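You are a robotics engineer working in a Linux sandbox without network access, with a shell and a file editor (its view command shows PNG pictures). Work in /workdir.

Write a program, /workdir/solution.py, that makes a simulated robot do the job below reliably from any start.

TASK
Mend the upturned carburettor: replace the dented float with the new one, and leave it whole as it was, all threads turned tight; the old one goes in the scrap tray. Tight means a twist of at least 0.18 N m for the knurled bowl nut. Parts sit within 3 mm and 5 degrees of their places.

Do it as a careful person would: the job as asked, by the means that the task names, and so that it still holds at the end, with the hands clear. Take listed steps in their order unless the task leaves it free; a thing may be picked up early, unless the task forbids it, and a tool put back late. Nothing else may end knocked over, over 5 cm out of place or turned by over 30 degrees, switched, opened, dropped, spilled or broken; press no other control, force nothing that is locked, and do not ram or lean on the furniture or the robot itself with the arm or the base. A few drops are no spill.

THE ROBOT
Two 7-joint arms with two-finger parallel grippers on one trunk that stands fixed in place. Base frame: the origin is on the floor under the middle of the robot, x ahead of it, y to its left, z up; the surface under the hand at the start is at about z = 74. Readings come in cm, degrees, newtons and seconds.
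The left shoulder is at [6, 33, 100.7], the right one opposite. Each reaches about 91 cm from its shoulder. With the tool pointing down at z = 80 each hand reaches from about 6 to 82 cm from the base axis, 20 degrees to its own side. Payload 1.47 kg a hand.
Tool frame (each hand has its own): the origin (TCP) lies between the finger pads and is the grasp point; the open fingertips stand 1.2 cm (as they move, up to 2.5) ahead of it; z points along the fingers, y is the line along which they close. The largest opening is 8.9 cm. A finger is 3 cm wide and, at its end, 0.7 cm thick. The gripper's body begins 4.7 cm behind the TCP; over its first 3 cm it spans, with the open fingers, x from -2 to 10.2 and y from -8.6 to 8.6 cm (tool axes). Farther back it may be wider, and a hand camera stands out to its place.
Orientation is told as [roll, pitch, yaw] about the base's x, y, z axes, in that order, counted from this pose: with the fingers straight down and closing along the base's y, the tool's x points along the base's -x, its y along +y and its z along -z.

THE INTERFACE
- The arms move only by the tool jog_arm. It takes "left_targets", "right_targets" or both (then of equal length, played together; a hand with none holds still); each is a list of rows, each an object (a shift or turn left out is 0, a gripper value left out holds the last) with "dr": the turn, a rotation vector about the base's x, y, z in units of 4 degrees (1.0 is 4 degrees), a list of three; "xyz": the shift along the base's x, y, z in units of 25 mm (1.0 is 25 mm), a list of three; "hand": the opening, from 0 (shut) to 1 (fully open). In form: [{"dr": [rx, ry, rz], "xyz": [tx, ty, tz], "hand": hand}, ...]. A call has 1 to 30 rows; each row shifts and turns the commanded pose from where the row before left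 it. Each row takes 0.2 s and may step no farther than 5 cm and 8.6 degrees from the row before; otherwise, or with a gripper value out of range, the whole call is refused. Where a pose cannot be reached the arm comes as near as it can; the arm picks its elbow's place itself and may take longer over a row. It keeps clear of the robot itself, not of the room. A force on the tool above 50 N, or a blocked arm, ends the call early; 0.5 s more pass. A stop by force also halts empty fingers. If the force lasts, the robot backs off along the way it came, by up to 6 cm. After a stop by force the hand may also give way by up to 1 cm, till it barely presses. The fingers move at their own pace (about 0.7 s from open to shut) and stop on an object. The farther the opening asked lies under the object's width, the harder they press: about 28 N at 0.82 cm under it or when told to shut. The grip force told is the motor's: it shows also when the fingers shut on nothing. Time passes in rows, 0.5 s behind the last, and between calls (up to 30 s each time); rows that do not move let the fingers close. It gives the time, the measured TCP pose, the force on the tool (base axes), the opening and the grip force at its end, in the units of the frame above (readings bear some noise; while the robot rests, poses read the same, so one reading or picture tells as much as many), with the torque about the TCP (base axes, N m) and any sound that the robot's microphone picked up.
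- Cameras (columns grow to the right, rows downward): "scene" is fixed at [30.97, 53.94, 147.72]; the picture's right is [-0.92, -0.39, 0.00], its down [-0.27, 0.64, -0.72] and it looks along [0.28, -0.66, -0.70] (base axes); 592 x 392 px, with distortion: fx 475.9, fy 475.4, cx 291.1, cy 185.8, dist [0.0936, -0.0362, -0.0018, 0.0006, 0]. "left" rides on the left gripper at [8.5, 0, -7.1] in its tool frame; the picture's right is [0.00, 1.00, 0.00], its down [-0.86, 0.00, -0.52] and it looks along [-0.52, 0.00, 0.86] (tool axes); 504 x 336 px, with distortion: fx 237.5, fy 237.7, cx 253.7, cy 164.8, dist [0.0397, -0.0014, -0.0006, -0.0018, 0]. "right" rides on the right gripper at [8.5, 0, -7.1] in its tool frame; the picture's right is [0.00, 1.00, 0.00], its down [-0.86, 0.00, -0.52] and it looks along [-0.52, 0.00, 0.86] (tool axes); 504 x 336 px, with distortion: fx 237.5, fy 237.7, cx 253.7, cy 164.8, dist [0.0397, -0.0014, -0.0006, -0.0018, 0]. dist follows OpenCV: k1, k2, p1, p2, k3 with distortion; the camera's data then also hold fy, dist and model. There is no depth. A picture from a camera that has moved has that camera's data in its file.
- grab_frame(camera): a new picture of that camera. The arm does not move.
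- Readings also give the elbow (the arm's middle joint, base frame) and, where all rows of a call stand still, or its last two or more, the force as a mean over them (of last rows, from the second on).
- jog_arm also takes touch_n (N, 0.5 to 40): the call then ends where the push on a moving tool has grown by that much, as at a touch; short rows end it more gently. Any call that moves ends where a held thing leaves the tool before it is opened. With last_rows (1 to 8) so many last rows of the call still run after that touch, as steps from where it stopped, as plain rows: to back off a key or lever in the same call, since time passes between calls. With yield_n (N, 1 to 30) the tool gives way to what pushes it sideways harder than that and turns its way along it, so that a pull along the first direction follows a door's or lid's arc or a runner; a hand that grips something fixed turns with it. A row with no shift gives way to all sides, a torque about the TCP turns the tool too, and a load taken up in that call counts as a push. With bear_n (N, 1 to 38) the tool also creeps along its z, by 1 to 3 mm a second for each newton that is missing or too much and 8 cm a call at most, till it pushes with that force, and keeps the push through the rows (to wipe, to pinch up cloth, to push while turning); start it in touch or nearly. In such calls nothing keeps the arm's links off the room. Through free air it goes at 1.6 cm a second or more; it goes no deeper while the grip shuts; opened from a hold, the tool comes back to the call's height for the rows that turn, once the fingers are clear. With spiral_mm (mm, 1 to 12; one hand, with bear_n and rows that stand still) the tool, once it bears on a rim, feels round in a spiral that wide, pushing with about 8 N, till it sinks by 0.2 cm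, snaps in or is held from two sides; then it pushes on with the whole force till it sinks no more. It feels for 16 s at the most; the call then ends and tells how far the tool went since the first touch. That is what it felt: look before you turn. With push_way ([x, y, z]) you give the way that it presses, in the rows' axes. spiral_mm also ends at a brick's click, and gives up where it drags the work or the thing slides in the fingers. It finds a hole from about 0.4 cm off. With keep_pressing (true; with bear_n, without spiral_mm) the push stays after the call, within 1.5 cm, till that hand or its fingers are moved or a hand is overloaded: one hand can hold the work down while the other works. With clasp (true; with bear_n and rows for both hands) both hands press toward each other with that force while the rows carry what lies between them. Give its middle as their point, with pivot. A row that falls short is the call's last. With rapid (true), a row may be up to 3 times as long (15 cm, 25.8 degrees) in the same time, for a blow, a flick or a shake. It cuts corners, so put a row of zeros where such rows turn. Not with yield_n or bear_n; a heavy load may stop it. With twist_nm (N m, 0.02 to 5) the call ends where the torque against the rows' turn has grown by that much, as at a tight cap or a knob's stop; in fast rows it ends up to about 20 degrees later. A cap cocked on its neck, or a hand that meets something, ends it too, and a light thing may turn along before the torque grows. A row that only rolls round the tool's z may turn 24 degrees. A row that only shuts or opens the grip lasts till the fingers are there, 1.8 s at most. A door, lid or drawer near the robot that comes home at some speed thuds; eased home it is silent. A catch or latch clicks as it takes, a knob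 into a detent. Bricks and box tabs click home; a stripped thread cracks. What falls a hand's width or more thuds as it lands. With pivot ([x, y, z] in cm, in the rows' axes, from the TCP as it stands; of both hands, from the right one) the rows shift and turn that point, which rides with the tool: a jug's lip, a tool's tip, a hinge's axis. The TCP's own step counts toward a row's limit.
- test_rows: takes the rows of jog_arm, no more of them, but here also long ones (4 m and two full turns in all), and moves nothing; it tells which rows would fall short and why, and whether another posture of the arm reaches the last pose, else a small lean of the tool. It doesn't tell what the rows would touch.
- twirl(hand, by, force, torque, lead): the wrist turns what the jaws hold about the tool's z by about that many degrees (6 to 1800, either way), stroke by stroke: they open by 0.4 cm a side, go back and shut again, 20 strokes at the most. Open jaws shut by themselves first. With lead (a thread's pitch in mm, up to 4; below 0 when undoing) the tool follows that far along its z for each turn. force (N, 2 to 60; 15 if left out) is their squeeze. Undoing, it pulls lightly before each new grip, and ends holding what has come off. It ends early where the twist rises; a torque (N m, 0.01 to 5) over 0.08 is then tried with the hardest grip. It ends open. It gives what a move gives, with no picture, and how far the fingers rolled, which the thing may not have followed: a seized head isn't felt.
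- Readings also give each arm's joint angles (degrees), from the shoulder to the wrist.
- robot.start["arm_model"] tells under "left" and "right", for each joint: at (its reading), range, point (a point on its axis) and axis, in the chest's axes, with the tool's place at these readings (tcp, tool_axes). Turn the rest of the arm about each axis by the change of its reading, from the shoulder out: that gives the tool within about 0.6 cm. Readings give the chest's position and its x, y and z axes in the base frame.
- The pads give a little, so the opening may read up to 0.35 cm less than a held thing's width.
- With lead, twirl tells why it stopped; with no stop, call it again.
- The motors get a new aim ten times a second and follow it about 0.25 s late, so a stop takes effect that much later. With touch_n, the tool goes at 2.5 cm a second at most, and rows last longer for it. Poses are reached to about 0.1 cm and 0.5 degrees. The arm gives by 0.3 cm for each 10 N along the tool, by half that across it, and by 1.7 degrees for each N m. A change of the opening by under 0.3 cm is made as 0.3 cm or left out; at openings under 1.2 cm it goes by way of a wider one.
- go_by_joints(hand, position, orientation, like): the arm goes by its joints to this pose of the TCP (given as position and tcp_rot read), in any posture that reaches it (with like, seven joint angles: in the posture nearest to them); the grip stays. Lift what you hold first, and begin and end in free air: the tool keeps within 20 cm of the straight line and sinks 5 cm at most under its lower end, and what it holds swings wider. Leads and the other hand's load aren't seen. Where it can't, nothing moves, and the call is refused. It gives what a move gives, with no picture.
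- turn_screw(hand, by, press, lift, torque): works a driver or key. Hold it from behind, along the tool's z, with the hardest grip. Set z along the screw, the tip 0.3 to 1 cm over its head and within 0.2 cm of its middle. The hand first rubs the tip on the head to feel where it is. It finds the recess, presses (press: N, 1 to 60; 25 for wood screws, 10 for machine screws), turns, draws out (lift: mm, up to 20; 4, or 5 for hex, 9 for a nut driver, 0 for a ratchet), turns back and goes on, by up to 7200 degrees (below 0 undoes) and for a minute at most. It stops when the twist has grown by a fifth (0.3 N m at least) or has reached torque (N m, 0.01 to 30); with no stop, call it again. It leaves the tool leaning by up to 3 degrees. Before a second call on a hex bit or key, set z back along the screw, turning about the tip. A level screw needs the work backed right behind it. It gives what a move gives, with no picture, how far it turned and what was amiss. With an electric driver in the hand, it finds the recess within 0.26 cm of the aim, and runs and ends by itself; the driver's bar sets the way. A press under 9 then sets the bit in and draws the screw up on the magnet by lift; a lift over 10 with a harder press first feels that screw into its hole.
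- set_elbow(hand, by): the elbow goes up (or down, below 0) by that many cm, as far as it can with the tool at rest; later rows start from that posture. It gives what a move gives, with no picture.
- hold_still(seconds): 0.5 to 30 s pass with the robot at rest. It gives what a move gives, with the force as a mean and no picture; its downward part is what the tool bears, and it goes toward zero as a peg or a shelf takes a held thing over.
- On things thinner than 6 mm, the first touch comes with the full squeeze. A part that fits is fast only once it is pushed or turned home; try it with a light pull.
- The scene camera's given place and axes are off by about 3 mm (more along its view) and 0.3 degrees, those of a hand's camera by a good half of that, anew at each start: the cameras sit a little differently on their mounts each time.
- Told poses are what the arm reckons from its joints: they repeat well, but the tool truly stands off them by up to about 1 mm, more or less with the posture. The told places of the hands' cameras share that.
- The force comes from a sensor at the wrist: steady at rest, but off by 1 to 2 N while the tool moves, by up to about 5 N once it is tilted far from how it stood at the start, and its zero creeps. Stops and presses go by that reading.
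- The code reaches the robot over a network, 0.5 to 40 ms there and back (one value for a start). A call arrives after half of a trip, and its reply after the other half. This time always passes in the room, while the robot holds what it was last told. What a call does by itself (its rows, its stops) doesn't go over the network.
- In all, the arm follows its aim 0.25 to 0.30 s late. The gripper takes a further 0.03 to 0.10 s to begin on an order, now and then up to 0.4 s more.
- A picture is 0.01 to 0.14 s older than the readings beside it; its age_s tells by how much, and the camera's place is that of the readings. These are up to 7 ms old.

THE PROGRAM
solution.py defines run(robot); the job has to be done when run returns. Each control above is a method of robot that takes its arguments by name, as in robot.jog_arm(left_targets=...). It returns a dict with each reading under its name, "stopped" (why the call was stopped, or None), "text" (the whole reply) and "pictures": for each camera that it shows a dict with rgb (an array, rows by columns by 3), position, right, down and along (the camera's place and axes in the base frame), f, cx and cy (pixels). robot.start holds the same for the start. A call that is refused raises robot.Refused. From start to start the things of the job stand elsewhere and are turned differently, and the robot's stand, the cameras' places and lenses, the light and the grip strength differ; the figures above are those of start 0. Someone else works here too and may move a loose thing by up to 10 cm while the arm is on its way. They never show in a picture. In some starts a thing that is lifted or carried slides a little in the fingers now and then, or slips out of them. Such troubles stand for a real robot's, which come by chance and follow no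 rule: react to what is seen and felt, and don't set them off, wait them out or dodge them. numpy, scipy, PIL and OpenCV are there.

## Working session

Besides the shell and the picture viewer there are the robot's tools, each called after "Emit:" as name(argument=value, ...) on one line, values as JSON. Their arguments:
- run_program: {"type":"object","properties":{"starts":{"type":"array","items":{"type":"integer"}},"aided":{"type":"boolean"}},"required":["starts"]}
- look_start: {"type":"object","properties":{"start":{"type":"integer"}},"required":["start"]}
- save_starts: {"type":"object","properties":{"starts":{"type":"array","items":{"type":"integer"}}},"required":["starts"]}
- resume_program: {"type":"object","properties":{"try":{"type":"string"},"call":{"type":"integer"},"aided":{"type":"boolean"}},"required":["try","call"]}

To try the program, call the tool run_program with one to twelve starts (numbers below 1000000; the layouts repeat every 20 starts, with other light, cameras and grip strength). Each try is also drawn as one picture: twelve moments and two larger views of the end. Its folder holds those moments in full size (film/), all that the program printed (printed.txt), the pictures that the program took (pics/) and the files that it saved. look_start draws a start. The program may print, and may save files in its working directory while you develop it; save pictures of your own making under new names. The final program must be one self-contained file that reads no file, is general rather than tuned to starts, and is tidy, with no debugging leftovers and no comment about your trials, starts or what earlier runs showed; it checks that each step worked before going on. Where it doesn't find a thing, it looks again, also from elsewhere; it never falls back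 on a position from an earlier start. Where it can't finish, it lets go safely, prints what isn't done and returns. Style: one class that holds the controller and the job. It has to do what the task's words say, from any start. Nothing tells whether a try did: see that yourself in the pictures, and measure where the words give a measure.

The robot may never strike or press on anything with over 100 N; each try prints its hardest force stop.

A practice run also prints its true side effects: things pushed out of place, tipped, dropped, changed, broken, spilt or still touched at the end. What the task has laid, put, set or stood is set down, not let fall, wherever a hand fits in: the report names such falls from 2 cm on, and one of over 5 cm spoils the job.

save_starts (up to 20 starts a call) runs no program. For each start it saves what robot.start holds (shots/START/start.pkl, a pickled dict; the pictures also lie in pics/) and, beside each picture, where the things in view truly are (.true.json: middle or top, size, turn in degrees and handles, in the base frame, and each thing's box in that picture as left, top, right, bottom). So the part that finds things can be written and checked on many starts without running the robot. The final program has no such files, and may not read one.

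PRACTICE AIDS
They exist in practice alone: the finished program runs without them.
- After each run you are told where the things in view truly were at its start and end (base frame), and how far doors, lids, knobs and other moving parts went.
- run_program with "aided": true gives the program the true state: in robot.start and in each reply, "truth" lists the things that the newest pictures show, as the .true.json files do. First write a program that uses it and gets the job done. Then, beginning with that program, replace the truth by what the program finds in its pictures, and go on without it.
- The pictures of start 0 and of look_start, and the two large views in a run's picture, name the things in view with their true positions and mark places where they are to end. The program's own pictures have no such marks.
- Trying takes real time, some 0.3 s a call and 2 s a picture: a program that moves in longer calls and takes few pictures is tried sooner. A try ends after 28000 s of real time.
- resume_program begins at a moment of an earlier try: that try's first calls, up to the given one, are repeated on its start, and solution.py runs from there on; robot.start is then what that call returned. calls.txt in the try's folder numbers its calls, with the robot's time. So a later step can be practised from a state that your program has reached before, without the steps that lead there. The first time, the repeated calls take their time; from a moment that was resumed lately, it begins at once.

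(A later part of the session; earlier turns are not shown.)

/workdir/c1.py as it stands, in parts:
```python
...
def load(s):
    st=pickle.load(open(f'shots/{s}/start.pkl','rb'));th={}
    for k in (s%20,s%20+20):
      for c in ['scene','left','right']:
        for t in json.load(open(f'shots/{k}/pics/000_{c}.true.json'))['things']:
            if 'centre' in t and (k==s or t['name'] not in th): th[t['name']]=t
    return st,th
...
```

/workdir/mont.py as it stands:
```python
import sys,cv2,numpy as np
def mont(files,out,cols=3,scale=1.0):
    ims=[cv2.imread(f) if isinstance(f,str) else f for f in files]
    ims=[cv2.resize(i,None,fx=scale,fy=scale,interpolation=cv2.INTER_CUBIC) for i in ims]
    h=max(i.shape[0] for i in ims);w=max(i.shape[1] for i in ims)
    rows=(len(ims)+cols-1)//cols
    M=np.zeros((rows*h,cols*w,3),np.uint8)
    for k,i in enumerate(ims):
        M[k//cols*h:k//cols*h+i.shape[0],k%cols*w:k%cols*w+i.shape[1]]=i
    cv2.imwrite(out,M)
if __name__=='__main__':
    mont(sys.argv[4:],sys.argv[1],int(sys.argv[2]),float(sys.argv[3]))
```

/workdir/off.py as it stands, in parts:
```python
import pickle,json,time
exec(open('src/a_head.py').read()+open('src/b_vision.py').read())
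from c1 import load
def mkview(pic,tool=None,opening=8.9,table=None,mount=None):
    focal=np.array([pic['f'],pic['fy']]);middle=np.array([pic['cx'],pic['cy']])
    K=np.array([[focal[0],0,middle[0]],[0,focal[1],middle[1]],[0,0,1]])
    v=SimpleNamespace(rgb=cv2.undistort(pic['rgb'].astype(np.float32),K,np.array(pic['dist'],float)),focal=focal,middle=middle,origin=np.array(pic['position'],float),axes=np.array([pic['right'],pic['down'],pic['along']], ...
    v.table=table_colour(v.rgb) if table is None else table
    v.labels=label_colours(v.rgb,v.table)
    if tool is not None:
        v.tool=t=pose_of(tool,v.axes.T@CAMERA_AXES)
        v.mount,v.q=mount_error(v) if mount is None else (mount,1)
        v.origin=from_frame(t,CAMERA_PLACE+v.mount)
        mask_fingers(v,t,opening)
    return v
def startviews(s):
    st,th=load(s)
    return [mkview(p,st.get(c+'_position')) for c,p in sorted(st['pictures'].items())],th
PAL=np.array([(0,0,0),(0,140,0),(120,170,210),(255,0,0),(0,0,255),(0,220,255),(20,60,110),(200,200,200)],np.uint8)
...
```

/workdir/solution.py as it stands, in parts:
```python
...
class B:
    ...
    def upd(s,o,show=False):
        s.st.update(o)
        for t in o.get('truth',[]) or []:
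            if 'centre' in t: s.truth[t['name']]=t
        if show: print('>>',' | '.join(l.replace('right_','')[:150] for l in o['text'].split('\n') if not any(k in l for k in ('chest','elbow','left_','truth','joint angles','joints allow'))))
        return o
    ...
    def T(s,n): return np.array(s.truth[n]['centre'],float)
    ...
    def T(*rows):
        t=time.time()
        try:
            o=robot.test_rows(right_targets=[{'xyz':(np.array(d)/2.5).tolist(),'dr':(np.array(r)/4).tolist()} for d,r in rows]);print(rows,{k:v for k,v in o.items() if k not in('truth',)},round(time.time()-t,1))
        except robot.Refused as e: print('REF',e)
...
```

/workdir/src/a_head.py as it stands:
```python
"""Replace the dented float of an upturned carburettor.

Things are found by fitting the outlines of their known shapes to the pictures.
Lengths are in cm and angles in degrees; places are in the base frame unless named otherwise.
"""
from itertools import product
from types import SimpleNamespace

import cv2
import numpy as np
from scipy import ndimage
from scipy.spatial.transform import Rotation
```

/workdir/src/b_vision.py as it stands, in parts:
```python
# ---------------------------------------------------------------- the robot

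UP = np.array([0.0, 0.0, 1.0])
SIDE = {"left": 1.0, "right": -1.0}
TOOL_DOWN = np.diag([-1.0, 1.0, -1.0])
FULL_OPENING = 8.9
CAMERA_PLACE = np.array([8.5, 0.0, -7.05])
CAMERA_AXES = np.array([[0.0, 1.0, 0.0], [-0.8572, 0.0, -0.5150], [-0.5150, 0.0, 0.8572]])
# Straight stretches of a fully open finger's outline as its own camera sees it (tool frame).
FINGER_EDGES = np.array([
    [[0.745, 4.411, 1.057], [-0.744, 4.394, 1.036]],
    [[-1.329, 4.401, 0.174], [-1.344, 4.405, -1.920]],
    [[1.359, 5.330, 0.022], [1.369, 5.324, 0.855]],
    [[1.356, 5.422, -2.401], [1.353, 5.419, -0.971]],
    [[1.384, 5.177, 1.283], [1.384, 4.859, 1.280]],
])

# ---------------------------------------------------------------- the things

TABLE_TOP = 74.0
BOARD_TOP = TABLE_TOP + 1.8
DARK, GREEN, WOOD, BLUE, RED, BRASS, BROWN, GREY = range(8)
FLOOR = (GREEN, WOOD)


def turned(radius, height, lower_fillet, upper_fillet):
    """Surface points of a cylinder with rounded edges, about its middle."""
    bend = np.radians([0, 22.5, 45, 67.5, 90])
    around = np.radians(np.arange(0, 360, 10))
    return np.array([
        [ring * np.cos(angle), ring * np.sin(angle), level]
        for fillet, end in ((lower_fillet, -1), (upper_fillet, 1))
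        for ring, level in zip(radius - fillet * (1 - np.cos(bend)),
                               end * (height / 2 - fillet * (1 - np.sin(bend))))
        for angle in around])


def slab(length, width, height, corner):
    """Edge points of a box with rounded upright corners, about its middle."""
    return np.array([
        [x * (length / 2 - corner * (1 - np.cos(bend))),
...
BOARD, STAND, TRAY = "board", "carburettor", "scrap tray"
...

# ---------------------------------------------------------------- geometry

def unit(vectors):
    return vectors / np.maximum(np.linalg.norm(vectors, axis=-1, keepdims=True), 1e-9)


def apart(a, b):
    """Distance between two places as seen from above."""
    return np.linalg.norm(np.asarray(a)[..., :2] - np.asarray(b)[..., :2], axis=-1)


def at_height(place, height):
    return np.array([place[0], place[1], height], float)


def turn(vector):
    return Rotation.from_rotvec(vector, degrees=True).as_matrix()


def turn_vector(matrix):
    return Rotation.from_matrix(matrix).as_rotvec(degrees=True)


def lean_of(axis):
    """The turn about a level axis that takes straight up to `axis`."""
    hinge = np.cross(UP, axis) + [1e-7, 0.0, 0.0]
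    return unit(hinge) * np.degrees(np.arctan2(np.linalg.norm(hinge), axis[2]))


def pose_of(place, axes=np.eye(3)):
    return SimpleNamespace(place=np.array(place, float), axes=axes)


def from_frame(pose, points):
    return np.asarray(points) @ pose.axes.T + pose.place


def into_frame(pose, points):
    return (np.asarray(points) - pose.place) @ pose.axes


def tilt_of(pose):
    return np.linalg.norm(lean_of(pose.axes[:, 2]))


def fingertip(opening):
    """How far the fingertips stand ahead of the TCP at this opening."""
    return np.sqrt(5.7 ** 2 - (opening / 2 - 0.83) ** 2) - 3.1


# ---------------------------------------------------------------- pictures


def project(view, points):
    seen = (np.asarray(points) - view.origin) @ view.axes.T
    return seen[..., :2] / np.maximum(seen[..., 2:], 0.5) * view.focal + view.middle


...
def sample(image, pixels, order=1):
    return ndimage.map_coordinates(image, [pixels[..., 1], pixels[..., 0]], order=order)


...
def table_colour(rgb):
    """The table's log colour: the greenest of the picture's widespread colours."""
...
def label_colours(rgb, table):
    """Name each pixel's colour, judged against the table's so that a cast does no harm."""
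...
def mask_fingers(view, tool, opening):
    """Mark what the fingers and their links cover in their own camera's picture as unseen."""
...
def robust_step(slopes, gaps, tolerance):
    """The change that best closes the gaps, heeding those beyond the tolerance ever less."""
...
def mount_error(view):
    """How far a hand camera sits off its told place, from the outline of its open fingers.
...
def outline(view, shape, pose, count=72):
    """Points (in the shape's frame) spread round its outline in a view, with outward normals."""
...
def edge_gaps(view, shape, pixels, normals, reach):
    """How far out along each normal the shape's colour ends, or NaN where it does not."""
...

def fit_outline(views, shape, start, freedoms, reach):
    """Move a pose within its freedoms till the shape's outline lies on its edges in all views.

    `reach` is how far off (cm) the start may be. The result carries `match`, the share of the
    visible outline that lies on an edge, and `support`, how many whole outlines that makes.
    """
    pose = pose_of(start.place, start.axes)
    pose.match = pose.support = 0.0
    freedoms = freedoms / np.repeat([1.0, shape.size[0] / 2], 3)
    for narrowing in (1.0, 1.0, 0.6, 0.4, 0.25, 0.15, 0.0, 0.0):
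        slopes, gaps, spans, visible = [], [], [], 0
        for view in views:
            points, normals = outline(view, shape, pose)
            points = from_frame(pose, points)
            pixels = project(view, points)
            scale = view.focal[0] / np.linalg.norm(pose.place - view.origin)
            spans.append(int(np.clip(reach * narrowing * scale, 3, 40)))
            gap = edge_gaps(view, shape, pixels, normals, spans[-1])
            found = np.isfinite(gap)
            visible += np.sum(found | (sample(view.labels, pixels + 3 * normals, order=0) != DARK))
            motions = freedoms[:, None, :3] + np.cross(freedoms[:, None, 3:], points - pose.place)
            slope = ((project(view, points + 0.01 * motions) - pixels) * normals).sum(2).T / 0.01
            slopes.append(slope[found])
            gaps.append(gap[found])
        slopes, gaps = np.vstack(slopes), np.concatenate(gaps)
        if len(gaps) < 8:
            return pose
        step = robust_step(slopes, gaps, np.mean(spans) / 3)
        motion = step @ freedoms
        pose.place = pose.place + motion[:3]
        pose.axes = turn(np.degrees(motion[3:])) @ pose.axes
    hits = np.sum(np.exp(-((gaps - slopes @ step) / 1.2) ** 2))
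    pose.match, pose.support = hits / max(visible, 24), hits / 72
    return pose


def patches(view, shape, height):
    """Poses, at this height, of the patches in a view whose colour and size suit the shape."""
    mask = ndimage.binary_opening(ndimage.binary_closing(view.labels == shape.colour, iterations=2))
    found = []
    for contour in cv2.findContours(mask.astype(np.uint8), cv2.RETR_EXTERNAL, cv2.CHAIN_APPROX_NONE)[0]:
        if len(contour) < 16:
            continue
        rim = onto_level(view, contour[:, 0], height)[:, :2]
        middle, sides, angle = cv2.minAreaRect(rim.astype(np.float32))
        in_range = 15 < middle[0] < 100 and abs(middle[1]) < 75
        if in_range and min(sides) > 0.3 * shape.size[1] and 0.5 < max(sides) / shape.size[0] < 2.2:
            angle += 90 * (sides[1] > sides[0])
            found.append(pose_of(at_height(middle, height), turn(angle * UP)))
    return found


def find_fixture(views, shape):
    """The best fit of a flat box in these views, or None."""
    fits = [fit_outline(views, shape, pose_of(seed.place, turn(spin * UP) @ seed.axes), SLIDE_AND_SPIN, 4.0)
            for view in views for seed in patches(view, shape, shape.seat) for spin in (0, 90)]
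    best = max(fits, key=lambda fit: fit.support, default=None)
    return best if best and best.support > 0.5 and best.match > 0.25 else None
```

View /workdir/v/a.png

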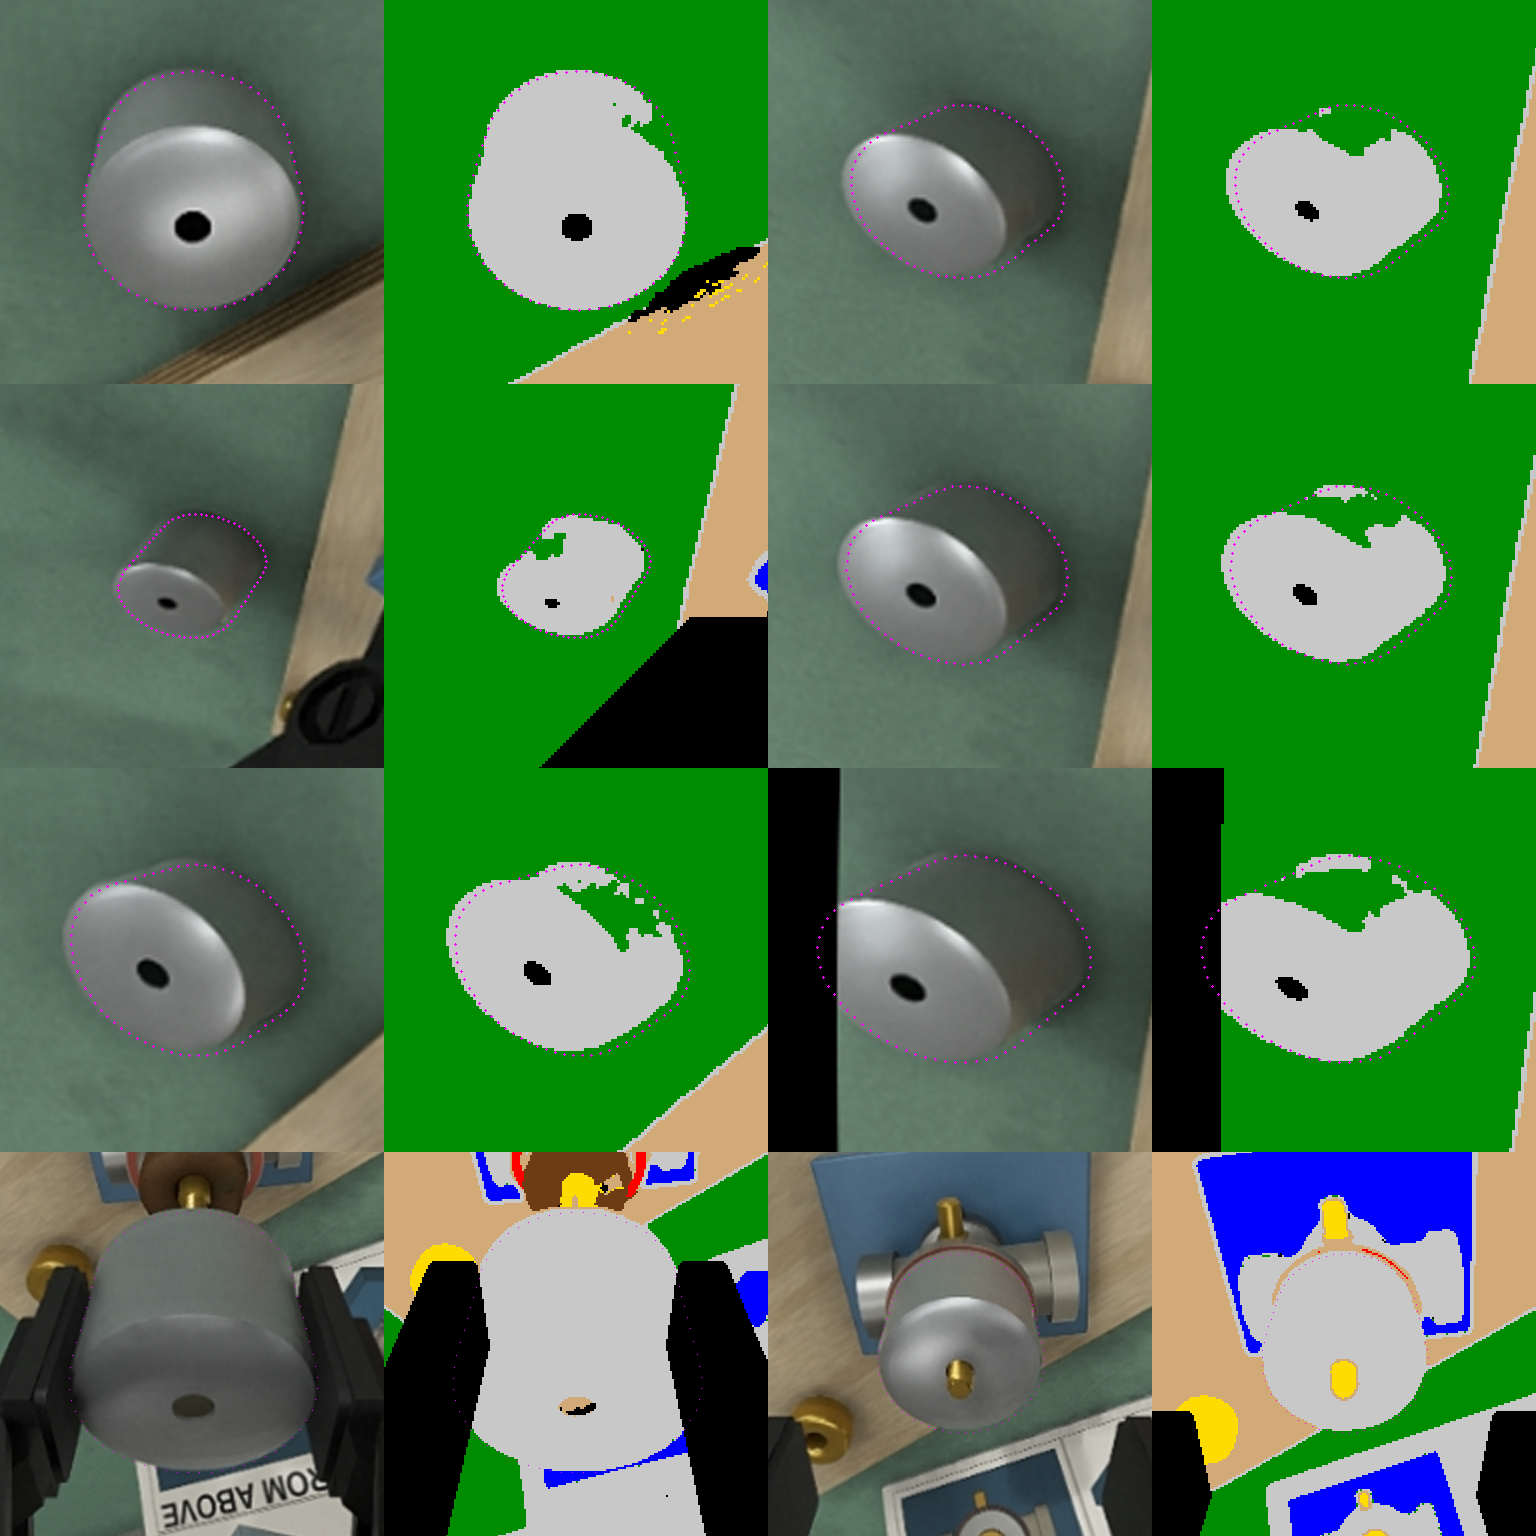

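```bash
cd /workdir && python - <<'EOF'
s=open('src/b_vision.py').read()
a=s.index('# ---------------------------------------------------------------- the robot');b=s.index('# ---------------------------------------------------------------- geometry')
s=s[:a]+'''# ---------------------------------------------------------------- the robot

UP = np.array([0.0, 0.0, 1.0])
SIDE = {"left": 1.0, "right": -1.0}
SHOULDER = {hand: np.array([6.0, 33.0 * side]) for hand, side in SIDE.items()}
REST = {hand: np.array([33.0, 40.0 * side, 106.0]) for hand, side in SIDE.items()}
REACH = 68.5  # from the shoulder, as seen from above, with the tool pointing down
PITCH_RANGE = (-27.0, 54.0)  # over which camera and wrist stay off the table
TOOL_DOWN = np.diag([-1.0, 1.0, -1.0])
FULL_OPENING = 8.9
CAMERA_PLACE = np.array([8.5, 0.0, -7.05])
CAMERA_AXES = np.array([[0.0, 1.0, 0.0], [-0.8572, 0.0, -0.5150], [-0.5150, 0.0, 0.8572]])
# Straight stretches of a fully open finger's outline as its own camera sees it (tool frame).
FINGER_EDGES = np.array([
    [[0.745, 4.411, 1.057], [-0.744, 4.394, 1.036]],
    [[-1.329, 4.401, 0.174], [-1.344, 4.405, -1.920]],
    [[1.359, 5.330, 0.022], [1.369, 5.324, 0.855]],
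    [[1.356, 5.422, -2.401], [1.353, 5.419, -0.971]],
    [[1.384, 5.177, 1.283], [1.384, 4.859, 1.280]],
])
# An aim is the tool's [x, y, z, roll, pitch, yaw]; its yaw counts on past a half turn.
LIFT, SPIN = np.eye(6)[[2, 5]]

# ---------------------------------------------------------------- the things

TABLE_TOP = 74.0
BOARD_TOP = TABLE_TOP + 1.8
POST_TOP = BOARD_TOP + 12.8
TRAVEL_HEIGHT = POST_TOP + 5.4
THREAD_PITCH = 0.125
STROKE = 240.0
MOST_STROKES = 18
LEAST_TWIST, WANTED_TWIST = 0.2, 0.28  # N m

DARK, GREEN, WOOD, BLUE, RED, BRASS, BROWN, GREY = range(8)
NUT, BOWL, OLD_FLOAT, NEW_FLOAT = "nut", "bowl", "dented float", "new float"
FIXTURES = BOARD, STAND, TRAY = "board", "carburettor", "scrap tray"


def turned(radius, height, lower_fillet, upper_fillet):
    """Surface points of a cylinder with rounded edges, about its middle."""
    bend = np.radians([0, 22.5, 45, 67.5, 90])
    around = np.radians(np.arange(0, 360, 10))
    return np.array([
        [ring * np.cos(angle), ring * np.sin(angle), level]
        for fillet, end in ((lower_fillet, -1), (upper_fillet, 1))
        for ring, level in zip(radius - fillet * (1 - np.cos(bend)),
                               end * (height / 2 - fillet * (1 - np.sin(bend))))
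        for angle in around])


def slab(length, width, height, corner):
    """Edge points of a box with rounded upright corners, about its middle."""
    return np.array([
        [x * (length / 2 - corner * (1 - np.cos(bend))),
         y * (width / 2 - corner * (1 - np.sin(bend))), z * height / 2]
        for x, y, z in product((-1, 1), repeat=3) for bend in np.radians([0, 45, 90])])


def round_part(colour, diameter, height, fillets, foot, squeeze):
    """A part that belongs on the post, with its underside `foot` above the board."""
    size = np.array([diameter, diameter, height])
    return SimpleNamespace(
        colour=colour, surround=[c for c in range(1, 8) if c != colour], size=size,
        seat=BOARD_TOP + foot + height / 2, cloud=turned(diameter / 2, height, *fillets),
        blocks=np.array([[-size / 2, size / 2]]), grip=diameter - squeeze)


def fixture(colour, size, corner, foot, blocks):
    """A flat box standing at the height `foot`. Of its solid blocks, the first can bear a part."""
    return SimpleNamespace(
        colour=colour, surround=[c for c in (GREEN, WOOD) if c != colour], size=np.array(size),
        seat=foot + size[2] / 2, cloud=slab(*size, corner), blocks=np.array(blocks))


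SHAPES = {
    NUT: round_part(BRASS, 2.5, 1.4, (0.2, 0.2), foot=11.8, squeeze=1.0),
    BOWL: round_part(GREY, 5.4, 3.6, (0.05, 0.6), foot=8.2, squeeze=0.6),
    OLD_FLOAT: round_part(BROWN, 4.2, 2.2, (0.4, 0.4), foot=8.6, squeeze=0.65),
    NEW_FLOAT: round_part(BRASS, 4.2, 2.2, (0.4, 0.4), foot=8.6, squeeze=0.55),
    BOARD: fixture(WOOD, (48.0, 20.0, 1.8), 0.1, TABLE_TOP, [[(-24, -10, -0.9), (24, 10, 0.9)]]),
    STAND: fixture(BLUE, (12.5, 10.5, 1.5), 0.2, BOARD_TOP, [
        [(-6.3, -5.3, -0.8), (6.3, 5.3, 0.75)],
        [(-5.0, -2.3, 2.0), (5.0, 2.3, 6.5)],
        [(-0.5, -4.4, 4.0), (0.5, 4.4, 7.0)],
        [(-2.6, -2.6, 0.0), (2.6, 2.6, 12.5)]]),
    TRAY: fixture(RED, (11.4, 11.4, 2.6), 1.0, BOARD_TOP, [
        [(-5.8, -5.8, -1.3), (5.8, 5.8, -0.9)],
        [(-5.8, -5.8, -1.3), (-5.3, 5.8, 1.3)], [(5.3, -5.8, -1.3), (5.8, 5.8, 1.3)],
        [(-5.8, -5.8, -1.3), (5.8, -5.3, 1.3)], [(-5.8, 5.3, -1.3), (5.8, 5.8, 1.3)]]),
}

# The table is mapped in square cells, and searched from above the lookouts.
CELL = 0.5
GRID = np.moveaxis(np.mgrid[10:100:CELL, -75:75:CELL], 0, 2)
LOOKOUTS = np.array([[45.0, -8.0], [48.0, -38.0], [62.0, -12.0], [55.0, 12.0], [45.0, 38.0]])

# Freedoms of a fit, each a shift followed by a turn.
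ANY_WAY = np.eye(6)
SHIFT = ANY_WAY[:3]
SLIDE = ANY_WAY[:2]
SLIDE_AND_SPIN = ANY_WAY[[0, 1, 5]]
RISE = ANY_WAY[2:3]

'''+s[b:]
s=s.replace('''def at_height(place, height):
    return np.array([place[0], place[1], height], float)
''','''def at_height(places, height):
    return np.stack(np.broadcast_arrays(places[..., 0], places[..., 1], height), axis=-1)
''')
s=s.replace("found.append(pose_of(at_height(middle, height), turn(angle * UP)))","found.append(pose_of([*middle, height], turn(angle * UP)))")
s=s.replace('''def fingertip(opening):''','''def tool_pose(aim):
    return pose_of(aim[:3], Rotation.from_euler("xyz", aim[3:], degrees=True).as_matrix() @ TOOL_DOWN)


def aim_at(place, yaw, pitch=0.0, point=(0.0, 0.0, 0.0)):
    """The aim that brings a point of the tool frame to a place."""
    aim = np.array([*place, 0.0, pitch, yaw])
    aim[:3] -= tool_pose(aim).axes @ point
    return aim


def backed_off(aim, distance):
    return np.r_[from_frame(tool_pose(aim), [0.0, 0.0, -distance]), aim[3:]]


def raised(aim):
    return aim + LIFT * max(TRAVEL_HEIGHT - aim[2], 0.0)


def rows_between(start, goal, count):
    poses = [tool_pose(aim) for aim in np.linspace(start, goal, count + 1)]
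    return [{"xyz": ((b.place - a.place) / 2.5).tolist(), "dr": (turn_vector(b.axes @ a.axes.T) / 4).tolist()}
            for a, b in zip(poses, poses[1:])]


def fingertip(opening):''')
s=s.replace('''

# ---------------------------------------------------------------- pictures
''','''

def hand_spheres(opening):
    """Spheres (x, y, z in the tool frame, and radius) that stand for fingers, body and wrist."""
    tip, half = fingertip(opening), opening / 2
    return np.array([
        *product((-1.4, 0, 1.4), (-half - 0.8, -half, half, half + 0.8), (tip, tip - 1.5, tip - 3), [0.1]),
        *product((-0.8, 0.8), (-half - 1.2, half + 1.2), [tip - 5.0], [1.0]),
        *product((-2, 2, 6, 10.2), (-8.6, -4.3, 0, 4.3, 8.6), (-4.7, -7.7), [0.7]),
        *product([0], [0], (-12, -16, -20), [5.5]),
        *product([0], [0], (-25, -30), [9.0])])


# ---------------------------------------------------------------- pictures
''')
a=s.index('def fit_outline');b=s.index('def patches')
s=s[:a]+'''def fit_outline(views, shape, start, freedoms, reach):
    """Move a pose within its freedoms till the shape's outline lies on its edges in all views.

    `reach` is how far off (cm) the start may be. Each picture may shift a little, so that the
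    cameras' errors average out. The result carries `match`, the share of the visible outline that
    lies on an edge in at least two views (if there are two), and `support`, the sum over all views.
    """
    pose = pose_of(start.place, start.axes)
    pose.match = pose.support = 0.0
    freedoms = freedoms / np.repeat([1.0, shape.size[0] / 2], 3)
    for narrowing in (1.0, 1.0, 0.6, 0.4, 0.25, 0.15, 0.0, 0.0):
        slopes, gaps, spans, visible = [], [], [], []
        for view, own in zip(views, np.eye(len(views))):
            points, normals = outline(view, shape, pose)
            points = from_frame(pose, points)
            pixels = project(view, points)
            scale = view.focal[0] / np.linalg.norm(pose.place - view.origin)
            spans.append(int(np.clip(reach * narrowing * scale, 4, 40)))
            gaps.append(edge_gaps(view, shape, pixels, normals, spans[-1]))
            visible.append(np.isfinite(gaps[-1]) | (sample(view.labels, pixels + 3 * normals, order=0) != DARK))
            motions = freedoms[:, None, :3] + np.cross(freedoms[:, None, 3:], points - pose.place)
            slope = ((project(view, points + 0.01 * motions) - pixels) * normals).sum(2).T / 0.01
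            slopes.append(np.hstack([slope, 0.5 * np.kron(own, normals)]))
        slopes, gaps = np.array(slopes), np.array(gaps)
        found = np.isfinite(gaps)
        if found.sum() < 8:
            return pose
        step = robust_step(slopes[found], gaps[found], np.mean(spans) / 3.5)
        motion = step[:len(freedoms)] @ freedoms
        pose.place = pose.place + motion[:3]
        pose.axes = turn(np.degrees(motion[3:])) @ pose.axes
    hits = np.nansum(np.exp(-((gaps - slopes @ step) / 1.2) ** 2), axis=1)
    pose.match = np.sort(hits / np.maximum(np.sum(visible, axis=1), 24))[-2:][0]
    pose.support = hits.sum() / gaps.shape[1]
    return pose


'''+s[b:]
a=s.index('def find_fixture')
s=s[:a]+'''def bare_table(views):
    """The cells of the table that one of these views shows bare."""
    cells = at_height(GRID, TABLE_TOP)
    return np.any([sample(ndimage.minimum_filter(view.labels == GREEN, 3), project(view, cells), order=0)
                   for view in views], axis=0)


def depth_inside(cells):
    """How deep (cm) each cell lies inside the marked region."""
    return ndimage.distance_transform_edt(cells, CELL)


def likely_places(views, shape, cells, allowed):
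    """Of these cells, the few where the views show a blob of the shape's colour and size."""
    labels = np.array([sample(view.labels, project(view, cells), order=0) for view in views])
    share = np.sum(labels == shape.colour, axis=0) / np.maximum(np.sum(labels != DARK, axis=0), 1.5)
    blur = shape.size[1] / CELL / 4
    blobs = (ndimage.gaussian_filter(share, blur) - 1.2 * ndimage.gaussian_filter(share, 2.5 * blur)) * allowed
    peaks = (blobs == ndimage.maximum_filter(blobs, 9)) & (blobs > 0.08)
    return cells[peaks][np.argsort(-blobs[peaks])[:4]]


def hole_contrast(views, pose, end):
    """How clearly the views show a small hole at this height on a part's axis."""
    spots = from_frame(pose, [(0, 0, end), *product((-0.8, 0.8), (-0.8, 0.8), [end])])
    contrasts = [0.0]
    for view in views:
        if np.sign(end) * unit(view.origin - spots[0]) @ pose.axes[:, 2] > 0.25:
            middle, *ring = sample(view.rgb.max(2), project(view, spots))
            contrasts.append(1 - (middle + 4) / (min(ring) + 4))
    return max(contrasts)


'''
open('src/b_vision.py','w').write(s)
EOF
cat > src/c_job.py <<'EOF'
# ---------------------------------------------------------------- the controller and the job


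class CarburettorRepair:
    """Works with one hand at a time while the other rests. A failed check raises RuntimeError."""

    def __init__(self, robot):
        self.robot = robot
        self.readings = dict(robot.start)
        self.hand = "left"
        self.aim = self.measured()
        self.held = None  # the part being carried: its name, and its pose in the tool frame
        self.things = {}  # the last known pose of everything else
        self.table_colours, self.mount_errors = {}, {}
        self.views = []
        self.bare = np.zeros(GRID.shape[:2], bool)
        self.clutter = np.zeros(GRID.shape[:2])

    # ------------------------------------------------------------ the job

    def mend(self):
        steps = [
            ("find the things", self.survey),
            ("take the nut off", self.set_aside, NUT),
            ("take the bowl off", self.set_aside, BOWL),
            ("put the dented float in the scrap tray", self.scrap_old_float),
            ("fit the new float", self.fit, NEW_FLOAT),
            ("fit the bowl", self.fit, BOWL),
            ("screw the nut on tight", self.screw_nut_on),
            ("see that the dented float is still in the tray", self.keep_scrapped),
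        ]
        while steps and self.attempt(*steps[0]):
            steps.pop(0)
        self.attempt("take the hands away", self.rest)
        print("Not done: " + "; ".join(step[0] for step in steps) if steps else "The carburettor is mended.")

    def attempt(self, label, step, *arguments):
        """Do a step, letting go and starting it afresh whenever it fails. Tell whether it worked."""
        for _ in range(8):
            try:
                step(*arguments)
                return True
            except (RuntimeError, self.robot.Refused) as trouble:
                print(f"Trying to {label}: {trouble}")
                self.let_go()
        return False

    def survey(self):
        if not self.views:
            self.take_in([self.view_of(*shot) for shot in self.robot.start["pictures"].items()])
        self.use("right")
        self.rest()
        for name in FIXTURES:
            if name not in self.things:
                self.locate(name)
        self.things.update({name: self.seat_of(name) for name in (NUT, BOWL, OLD_FLOAT)})
        new_float = self.find_part(NEW_FLOAT)
        if new_float:
            self.things[NEW_FLOAT] = new_float
        else:
            self.locate(NEW_FLOAT)

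    def set_aside(self, name):
        self.locate(name)
        self.pick_up(name)
        self.park()

    def scrap_old_float(self):
        self.fetch(OLD_FLOAT, TRAY)
        self.set_down([self.things[TRAY].place])
        if not self.is_scrapped():
            raise RuntimeError("the dented float does not lie in the tray")

    def is_scrapped(self):
        self.locate(OLD_FLOAT)
        return np.all(abs(into_frame(self.things[TRAY], self.things[OLD_FLOAT].place)) < [3.8, 3.8, 0.7])

    def keep_scrapped(self):
        if not self.is_scrapped():
            self.scrap_old_float()

    def fit(self, name):
        """Slide a float or the bowl down the post to its seat."""
        self.fetch(name, STAND)
        home = self.lower_onto_post(self.aim[5])
        for _ in range(3):
            if self.aim[2] < home[2] + 0.3:
                break
            self.feel_for_hole()
            self.lower_till_touch(home[2] - 0.4)
        if self.aim[2] > home[2] + 0.9:
            raise RuntimeError(f"the {name} does not go down the post")
        self.release()
        self.check_seated(name)

    def screw_nut_on(self):
        self.fetch(NUT, STAND)
        home = self.lower_onto_post(self.easy_yaw(self.things[STAND].place) + STROKE / 2)
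        first = home + LIFT * (self.aim[2] - home[2])
        self.start_thread(first)
        seated = self.post_grasp(NUT, self.seat_of(NUT))
        gap = np.clip(first[2] - home[2], 0.5, 0.8)
        for _ in range(MOST_STROKES):
            gap = max(gap - THREAD_PITCH * STROKE / 360, 0.05)
            self.regrip_nut(seated + LIFT * gap + SPIN * STROKE / 2)
            if not self.turn_nut(-STROKE, spin_pace=20 if gap > 0.3 else 10, twist_nm=0.12):
                self.grip(SHAPES[NUT].size[0] + 1.1)
                self.check_seated(NUT)
                if self.tighten_nut(seated) >= LEAST_TWIST:
                    return self.check_seated(NUT)
        raise RuntimeError("the nut does not come tight")

    # ------------------------------------------------------------ the post and the nut

    def seat_of(self, name):
        return pose_of(at_height(self.things[STAND].place, SHAPES[name].seat))

    def is_on_post(self, pose):
        return apart(pose.place, self.things[STAND].place) < 1.2 and pose.place[2] > POST_TOP - 4.5

    def post_grasp(self, name, pose):
        place = at_height(self.things[STAND].place, pose.place[2])
        return aim_at(place, self.easy_yaw(place), point=self.grasp_point(name))

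    def lower_onto_post(self, yaw):
        """Lower the held part along the post till it touches. Return the aim that would seat it."""
        shape = SHAPES[self.held.name]
        home = aim_at(self.seat_of(self.held.name).place, yaw, point=self.held.place)
        entry = home + LIFT * (POST_TOP + shape.size[2] / 2 - shape.seat)
        self.travel(entry + LIFT * 1.6)
        self.move(entry + LIFT * 0.7, pace=0.3, touch_n=3)
        self.lower_till_touch(home[2] - 0.4)
        return home

    def feel_for_hole(self):
        self.jog([{}] * 3, bear_n=5, spiral_mm=4)
        self.aim = self.measured()

    def check_seated(self, name):
        """Feel with the fingertips that a part's top stands as high as it does when seated."""
        opening = 1.9
        top = self.seat_of(name).place + UP * SHAPES[name].size[2] / 2
        touch = aim_at(top, self.aim[5], point=UP * fingertip(opening))
        self.move(touch + LIFT * 1.5, pace=1.0)
        self.grip(opening)
        self.aim = self.measured()
        self.lower_till_touch(touch[2] - 0.6)
        gap = self.aim[2] - touch[2]
        self.move(touch + LIFT * 1.5, pace=1.0)
        if abs(gap) > 0.28:
            raise RuntimeError(f"the {name} stands {gap:.1f} cm off its seat")
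        self.things[name] = self.seat_of(name)

    def regrip_nut(self, aim):
        self.grip(SHAPES[NUT].size[0] + 1.1)
        self.go(aim)
        self.close_on(NUT)

    def turn_nut(self, angle, **options):
        """Turn the gripped nut, following its thread. Tell whether it turned all the way."""
        return self.move(self.aim + (SPIN + LIFT * THREAD_PITCH / 360) * angle, **options)

    def nut_comes_away(self):
        """Pull lightly at the gripped nut."""
        return self.move(self.aim + LIFT * 0.9, pace=0.11, touch_n=3)

    def unscrew_nut(self, grasp):
        for stroke in range(MOST_STROKES):
            height = min(grasp[2] + stroke * THREAD_PITCH * STROKE / 360,
                         self.post_grasp(NUT, self.seat_of(NUT))[2] + 0.7)
            self.regrip_nut(aim_at(at_height(grasp, height), grasp[5] - STROKE / 2))
            self.turn_nut(STROKE)
            if self.nut_comes_away():
                return
        raise RuntimeError("the nut does not come off")

    def start_thread(self, first):
        """Turn the nut, which rests on the post at the aim `first`, till its thread holds it."""
        for attempt in range(3):
            if attempt:
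                self.go(first + LIFT * 0.7)
                self.lower_till_touch(first[2] - 0.6)
                self.feel_for_hole()
            self.move(self.aim - SPIN * STROKE, spin_pace=12, bear_n=3, twist_nm=0.12)
            if not self.nut_comes_away():
                self.forget_held()
                return
        raise RuntimeError("the nut's thread does not take")

    def tighten_nut(self, seated):
        """Tighten the seated nut in small steps and let go. Return the greatest twist reached."""
        self.grip(SHAPES[NUT].size[0] + 1.1)
        self.go(self.aim + SPIN * (seated[5] + 40 - self.aim[5]))
        self.go(seated + SPIN * 40, pace=0.4)
        zero, greatest = self.reading("moment")[2], 0.0
        self.close_on(NUT)
        for _ in range(30):
            self.move(self.aim - SPIN * 3)
            twist = self.reading("moment")[2] - zero
            greatest = max(greatest, twist)
            fingers_slip = greatest > LEAST_TWIST + 0.02 and twist < greatest - 0.04
            if twist >= WANTED_TWIST or fingers_slip:
                break
        self.grip(SHAPES[NUT].size[0] + 1.1)
        return greatest

    # ------------------------------------------------------------ picking up and setting down

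    def fetch(self, name, destination):
        """Bring a part over a fixture, held upright and centred.

        A part that lies askew, or beyond the hand that reaches the fixture, goes by way of the table.
        """
        for _ in range(5):
            self.locate(name, self.things[destination].place)
            self.pick_up(name)
            square = self.held.axes[2, 2] < -0.999 and abs(self.aim[4]) < 2 and abs(self.held.place[0]) < 0.25
            if square and self.best_hand(self.things[destination].place) == self.hand:
                self.locate(destination)
                return self.check_hold()
            self.park()
        raise RuntimeError(f"the {name} could not be taken squarely")

    def pick_up(self, name):
        """Take the part that has just been located, and lift it clear."""
        shape, pose = SHAPES[name], self.things[name]
        opening = shape.size[0] + 1.6
        if self.is_on_post(pose):
            grasp = self.post_grasp(name, pose)
        else:
            grasp = self.first_feasible(self.grasps(name), name, opening)
        self.travel(backed_off(grasp, shape.size[2] + 1.5), opening)
        again = fit_outline([self.look(self.hand)], shape, pose, SLIDE, 1.0)
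        if again.match < 0.2 or apart(again.place, pose.place) > 0.6:
            raise RuntimeError(f"the {name} is no longer where it was seen")
        if not self.move(grasp, pace=0.4, touch_n=5):
            raise RuntimeError(f"the fingers met something on the way to the {name}")
        tool = tool_pose(self.measured())
        if name == NUT and self.is_on_post(pose):
            self.unscrew_nut(grasp)
        else:
            self.close_on(name)
        self.held = SimpleNamespace(
            name=name, place=into_frame(tool, pose.place) * [1, 0, 1], axes=tool.axes.T @ pose.axes)
        del self.things[name]
        self.lift_clear()

    @staticmethod
    def grasp_point(name, shift=0.0):
        """Where a part's middle is held (tool frame): the fingertips end just short of its foot."""
        width, _, height = SHAPES[name].size
        return np.array([shift, 0.0, fingertip(width) + 0.3 - height / 2])

    def grasps(self, name):
        """Aims that take a part across a level diameter, those best for standing it upright first."""
        pose = self.things[name]
        easy, lean, tilt = self.easy_yaw(pose.place), lean_of(pose.axes[:, 2]), tilt_of(pose)
        if 5 < tilt < 175:
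            across = np.degrees(np.arctan2(-lean[0], lean[1]))
            sides = [(across + 180 * half_turns, tilt * (-1) ** half_turns) for half_turns in range(-4, 5)]
        else:
            sides = [(easy + spin, tilt) for spin in range(-135, 136, 15)]
        options = []
        for (yaw, tilt), pitch, shift in product(sides, np.linspace(*PITCH_RANGE, 10), (0, -0.4, 0.4, -0.7, 0.7)):
            left_over = abs(pitch - tilt - np.clip(pitch - tilt, *PITCH_RANGE))
            cost = (3 * max(left_over - 15, 0) + abs(pitch) + 1.2 * abs(pitch - tilt)
                    + 40 * abs(shift) + 0.02 * abs(yaw - self.aim[5]))
            if abs(yaw - easy) < 160:
                options.append((cost, aim_at(pose.place, yaw, pitch, self.grasp_point(name, shift))))
        return [aim for _, aim in sorted(options, key=lambda option: option[0])]

    def close_on(self, name):
        self.grip(SHAPES[name].grip)
        if not self.spans(name):
            raise RuntimeError(f"the fingers did not close on the {name}")

    def spans(self, name):
        return abs(self.reading("width") - SHAPES[name].size[0]) < 0.38

    def lift_clear(self):
        height = min(SHAPES[self.held.name].size[2] + 2.0, TRAVEL_HEIGHT - self.aim[2])
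        if height > 0.5 and not self.move(self.aim + LIFT * height, pace=0.4, touch_n=7):
            raise RuntimeError(f"the {self.forget_held()} is caught")

    def check_hold(self):
        """See in the latest pictures that the held part is still upright, and how far it has slid."""
        expected = self.held_pose()
        seen = fit_outline(self.views, SHAPES[self.held.name], expected, RISE, 1.0)
        slid = expected.place[2] - seen.place[2]
        if seen.match < 0.2 or abs(slid) > 0.6:
            raise RuntimeError(f"the {self.held.name} has shifted in the fingers")
        if abs(slid) > 0.2:
            self.held.place[2] += slid

    def held_pose(self):
        tool = tool_pose(self.measured())
        return pose_of(from_frame(tool, self.held.place), tool.axes @ self.held.axes)

    def forget_held(self):
        """Note that the part is no longer carried, and where it was last. Return its name."""
        name = self.held.name
        self.things[name], self.held = self.held_pose(), None
        return name

    def release(self):
        self.grip(SHAPES[self.forget_held()].size[0] + 1.1)

    def park(self):
        """Set the held part on bare table near the carburettor, where both hands reach it."""
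        free = (depth_inside(self.bare) > 5) & (GRID[..., 0] > 28)
        for shoulder in SHOULDER.values():
            free &= apart(GRID, shoulder) < REACH - 5
        for name in self.things.keys() - FIXTURES:
            free &= apart(GRID, self.things[name].place) > 10
        cost = apart(GRID, self.things[STAND].place) + 10 * (depth_inside(bare_table(self.views)) < 4)
        self.set_down(GRID[free][np.argsort(cost[free])[:600:40]])

    def set_down(self, spots):
        """Stand the held part on the first of these spots that the hand fits, and draw back."""
        held, shape = self.held, SHAPES[self.held.name]
        pitch = np.clip(np.degrees(np.arctan2(held.axes[0, 2], -held.axes[2, 2])), *PITCH_RANGE)
        points = np.vstack([from_frame(held, shape.cloud), hand_spheres(shape.size[0])[:, :3]])
        depth = -np.min((points - held.place) @ tool_pose(aim_at(UP, 0.0, pitch)).axes[2])
        aims = []
        for spot in spots:
            place = at_height(spot, self.floor_under(spot) + depth + 0.3)
            yaws = sorted(self.easy_yaw(spot) + np.arange(-120, 121, 20), key=lambda yaw: abs(yaw - self.aim[5]))
            aims += [aim_at(place, yaw, pitch, held.place) for yaw in yaws]
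        near = self.first_feasible(aims, held.name, shape.size[0] + 1.1)
        self.travel(near + LIFT * 4.0)
        if not self.move(near + LIFT * 1.2, pace=0.5, touch_n=4):
            raise RuntimeError(f"something lies where the {held.name} was to go")
        if not self.lower_till_touch(near[2] - 1.5):
            raise RuntimeError(f"nothing bears the {held.name}")
        self.release()
        self.go(backed_off(self.aim, shape.size[2] + 1.0), pace=1.5)

    def let_go(self):
        """Leave the hand empty and in free air, setting down what it carries."""
        failures = (RuntimeError, self.robot.Refused)
        self.jog_and_read([{}] * 8)
        self.aim = self.measured()
        for _ in range(2):
            if self.held:
                with suppress(*failures):
                    self.lift_clear()
                    self.look_round(LOOKOUTS[0])
                    self.park()
        if self.held:
            with suppress(*failures):
                self.lower_till_touch(TABLE_TOP)
                self.release()
        with suppress(*failures):
            self.grip(self.reading("width") + 1.0)
            self.go(raised(self.aim), pace=1.5)

    # ------------------------------------------------------------ room for the hand

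    def floor_under(self, places):
        """The height of what would bear a part at these places."""
        floor = np.full(places.shape[:-1], TABLE_TOP)
        for name in self.things.keys() & FIXTURES:
            pose, corner = self.things[name], SHAPES[name].blocks[0, 1]
            inside = np.all(abs(into_frame(pose, at_height(places, 0.0))[..., :2]) < corner[:2], axis=-1)
            floor = np.maximum(floor, inside * (pose.place[2] + corner[2]))
        return floor

    def clutter_at(self, places):
        """How deep these places lie in large things of unknown shape; below 0 outside them."""
        cells = (np.atleast_2d(places)[:, :2] - GRID[0, 0]) / CELL
        return ndimage.map_coordinates(self.clutter, cells.T, order=1, mode="nearest")

    def has_room(self, aim, spheres, name):
        """Whether the hand touches nothing but the named part. Clutter counts as a steep bank."""
        points, radii = from_frame(tool_pose(aim), spheres[:, :3]), spheres[:, 3]
        heights = points[:, 2] - TABLE_TOP
        gaps = [heights, 0.53 * heights - 0.85 * self.clutter_at(points)]
        for other in self.things.keys() - {name}:
            local = into_frame(self.things[other], points)
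            for low, high in SHAPES[other].blocks:
                beyond = np.maximum(low - local, local - high) - [0.25, 0.25, 0.0]
                gaps.append(np.linalg.norm(np.maximum(beyond, 0.0), axis=1))
        return np.all(np.min(gaps, axis=0) > radii)

    def first_feasible(self, aims, name, opening):
        """The first aim that the arm reaches with room for the hand, open or shut, all the way in."""
        spheres = np.vstack([hand_spheres(SHAPES[name].size[0])]
                            + [hand_spheres(opening) - [0, 0, back, 0] for back in (0, 2, 4)])
        out_of_reach = []
        for aim in aims:
            if any(np.allclose(aim, other, atol=2) for other in out_of_reach):
                continue
            if self.has_room(aim, spheres, name) and self.has_room(aim + LIFT * 4, spheres, name):
                rows = rows_between(self.aim, raised(aim), 6) + rows_between(raised(aim), aim, 2)
                if "fall short" not in self.robot.test_rows(**{f"{self.hand}_targets": rows})["text"]:
                    return aim
                out_of_reach.append(aim)
        raise RuntimeError(f"there is no room or reach to handle the {name}")

    # ------------------------------------------------------------ finding things

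    def locate(self, name, *next_places):
        """Find a thing and measure it from straight above, with the hand that is to work on it."""
        tried = []
        for place in self.guesses(name):
            visits = sum(apart(place, other) < 3 for other in tried)
            tried.append(place)
            for _ in range(3 if visits < 3 else 0):
                self.look_round(place, *next_places, spin=(0, 50, -50)[visits])
                pose = self.find_fixture(name) if name in FIXTURES else self.find_part(name)
                if not pose:
                    break
                self.things[name] = pose
                if apart(pose.place, place) < 1.5:
                    return
                place = pose.place
        raise RuntimeError(f"the {name} is nowhere to be seen")

    def guesses(self, name):
        """Places where a thing may be. When they run out, look for more from somewhere else."""
        if name in self.things:
            yield self.things[name].place
        yield from self.blobs(name, self.views + [self.look("scene")])[:2]
        for lookout in LOOKOUTS:
            self.look_round(lookout, height=TRAVEL_HEIGHT + 8)
            yield from self.blobs(name, self.views + [self.look("scene")])[:2]

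    def blobs(self, name, views):
        shape = SHAPES[name]
        return likely_places(views, shape, at_height(GRID, self.floor_under(GRID) + shape.size[2] / 2),
                             self.clutter < 1)

    def find_fixture(self, name):
        """The pose of the board, the carburettor or the tray in the latest views, or None."""
        shape, known = SHAPES[name], self.things.get(name)
        if known:
            fit = fit_outline(self.views, shape, known, SLIDE_AND_SPIN, 1.5)
            if fit.match > 0.3:
                return fit
        seeds = [pose_of(seed.place, turn(spin * UP) @ seed.axes)
                 for view in self.views for seed in patches(view, shape, shape.seat) for spin in (0, 90)]
        if known:
            seeds = [known] + [seed for seed in seeds if self.clutter_at(seed.place) < 0]
        fits = [fit_outline(self.views, shape, seed, SLIDE_AND_SPIN, 4.0) for seed in seeds]
        return max((fit for fit in fits if fit.support > 0.5), key=lambda fit: fit.support, default=None)

    def find_part(self, name):
        """The pose of a round part in the latest views, or None."""
        shape = SHAPES[name]
        seeds = [self.seat_of(name).place, *self.blobs(name, self.views)]
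        if name in self.things:
            seeds.append(self.things[name].place)
        rough = sorted((fit_outline(self.views, shape, pose_of(seed), SHIFT, 1.5) for seed in seeds),
                       key=lambda fit: -fit.match)
        fits = [self.settled(name, fit) for index, fit in enumerate(rough)
                if fit.match > 0.1 and all(apart(fit.place, other.place) > 1 for other in rough[:index])]
        return max((fit for fit in fits if fit and fit.match > 0.35), key=lambda fit: fit.support, default=None)

    def settled(self, name, upright):
        """From a part's upright fit, the way it really lies; None if it cannot be lying there."""
        shape = SHAPES[name]
        if self.is_on_post(upright):
            if abs(upright.place[2] - shape.seat) < 0.4:
                upright.place[2] = shape.seat
            return upright if upright.place[2] >= shape.seat else None
        leans = [turn(UP * way) @ turn([tilt, 0, 0]) for tilt, ways in ((45, 360), (90, 180))
                 for way in range(0, ways, 45)]
        if name == BOWL:
            leans += [lean @ turn([180, 0, 0]) for lean in leans]
        pose = max((fit_outline(self.views, shape, pose_of(upright.place, lean), ANY_WAY, 1.0) for lean in leans),
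                   key=lambda fit: fit.support)
        level = abs(upright.place[2] - shape.size[2] / 2 - self.floor_under(upright.place)) < 0.6
        if abs(pose.axes[2, 2]) > 0.97 or (level and upright.support > 0.85 * pose.support):
            pose = upright
        if self.is_reversed(name, pose):
            pose.axes = pose.axes @ turn([180, 0, 0])
        points = from_frame(pose, shape.cloud)
        foot = points[points[:, 2] < points[:, 2].min() + 0.01].mean(0)
        gap = foot[2] - self.floor_under(foot)
        if abs(gap) < 0.8:
            pose.place[2] -= gap
        return pose if foot[2] > TABLE_TOP - 1.5 and self.clutter_at(foot) < 2 else None

    def is_reversed(self, name, pose):
        """Whether a fitted part's top is at the other end of its axis."""
        if name == BOWL:
            top, bottom = (hole_contrast(self.views, pose, end * SHAPES[BOWL].size[2] / 2) for end in (1, -1))
            return bottom > top if max(top, bottom) > 0.3 else pose.axes[2, 2] > 0.5
        outward = unit(at_height(pose.place - self.things[BOARD].place, 0.0))
        return pose.axes[:, 2] @ (UP + 0.3 * outward) < 0

    def look_round(self, place, *next_places, spin=0, height=TRAVEL_HEIGHT):
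        """Look down on a place from two opposite sides, so that the camera's errors cancel."""
        if not self.held:
            self.use(self.best_hand(place, *next_places))
        way = place[:2] - SHOULDER[self.hand]
        over = at_height(SHOULDER[self.hand] + unit(way) * np.clip(np.linalg.norm(way), 25, REACH), height)
        yaws = self.easy_yaw(over) + spin + np.array([-90, 90])
        views = []
        for yaw in sorted(yaws, key=lambda yaw: abs(yaw - self.aim[5])):
            self.travel(aim_at(over, yaw), None if self.held else FULL_OPENING)
            views.append(self.look(self.hand))
        self.take_in(views)

    def take_in(self, views):
        """Bring the fixtures and the map of the table up to date from new views."""
        self.views = views
        for name in FIXTURES:
            pose = self.find_fixture(name)
            if pose:
                self.things[name] = pose
        self.bare |= bare_table(views)
        depth = depth_inside(~self.bare & (self.floor_under(GRID) == TABLE_TOP))
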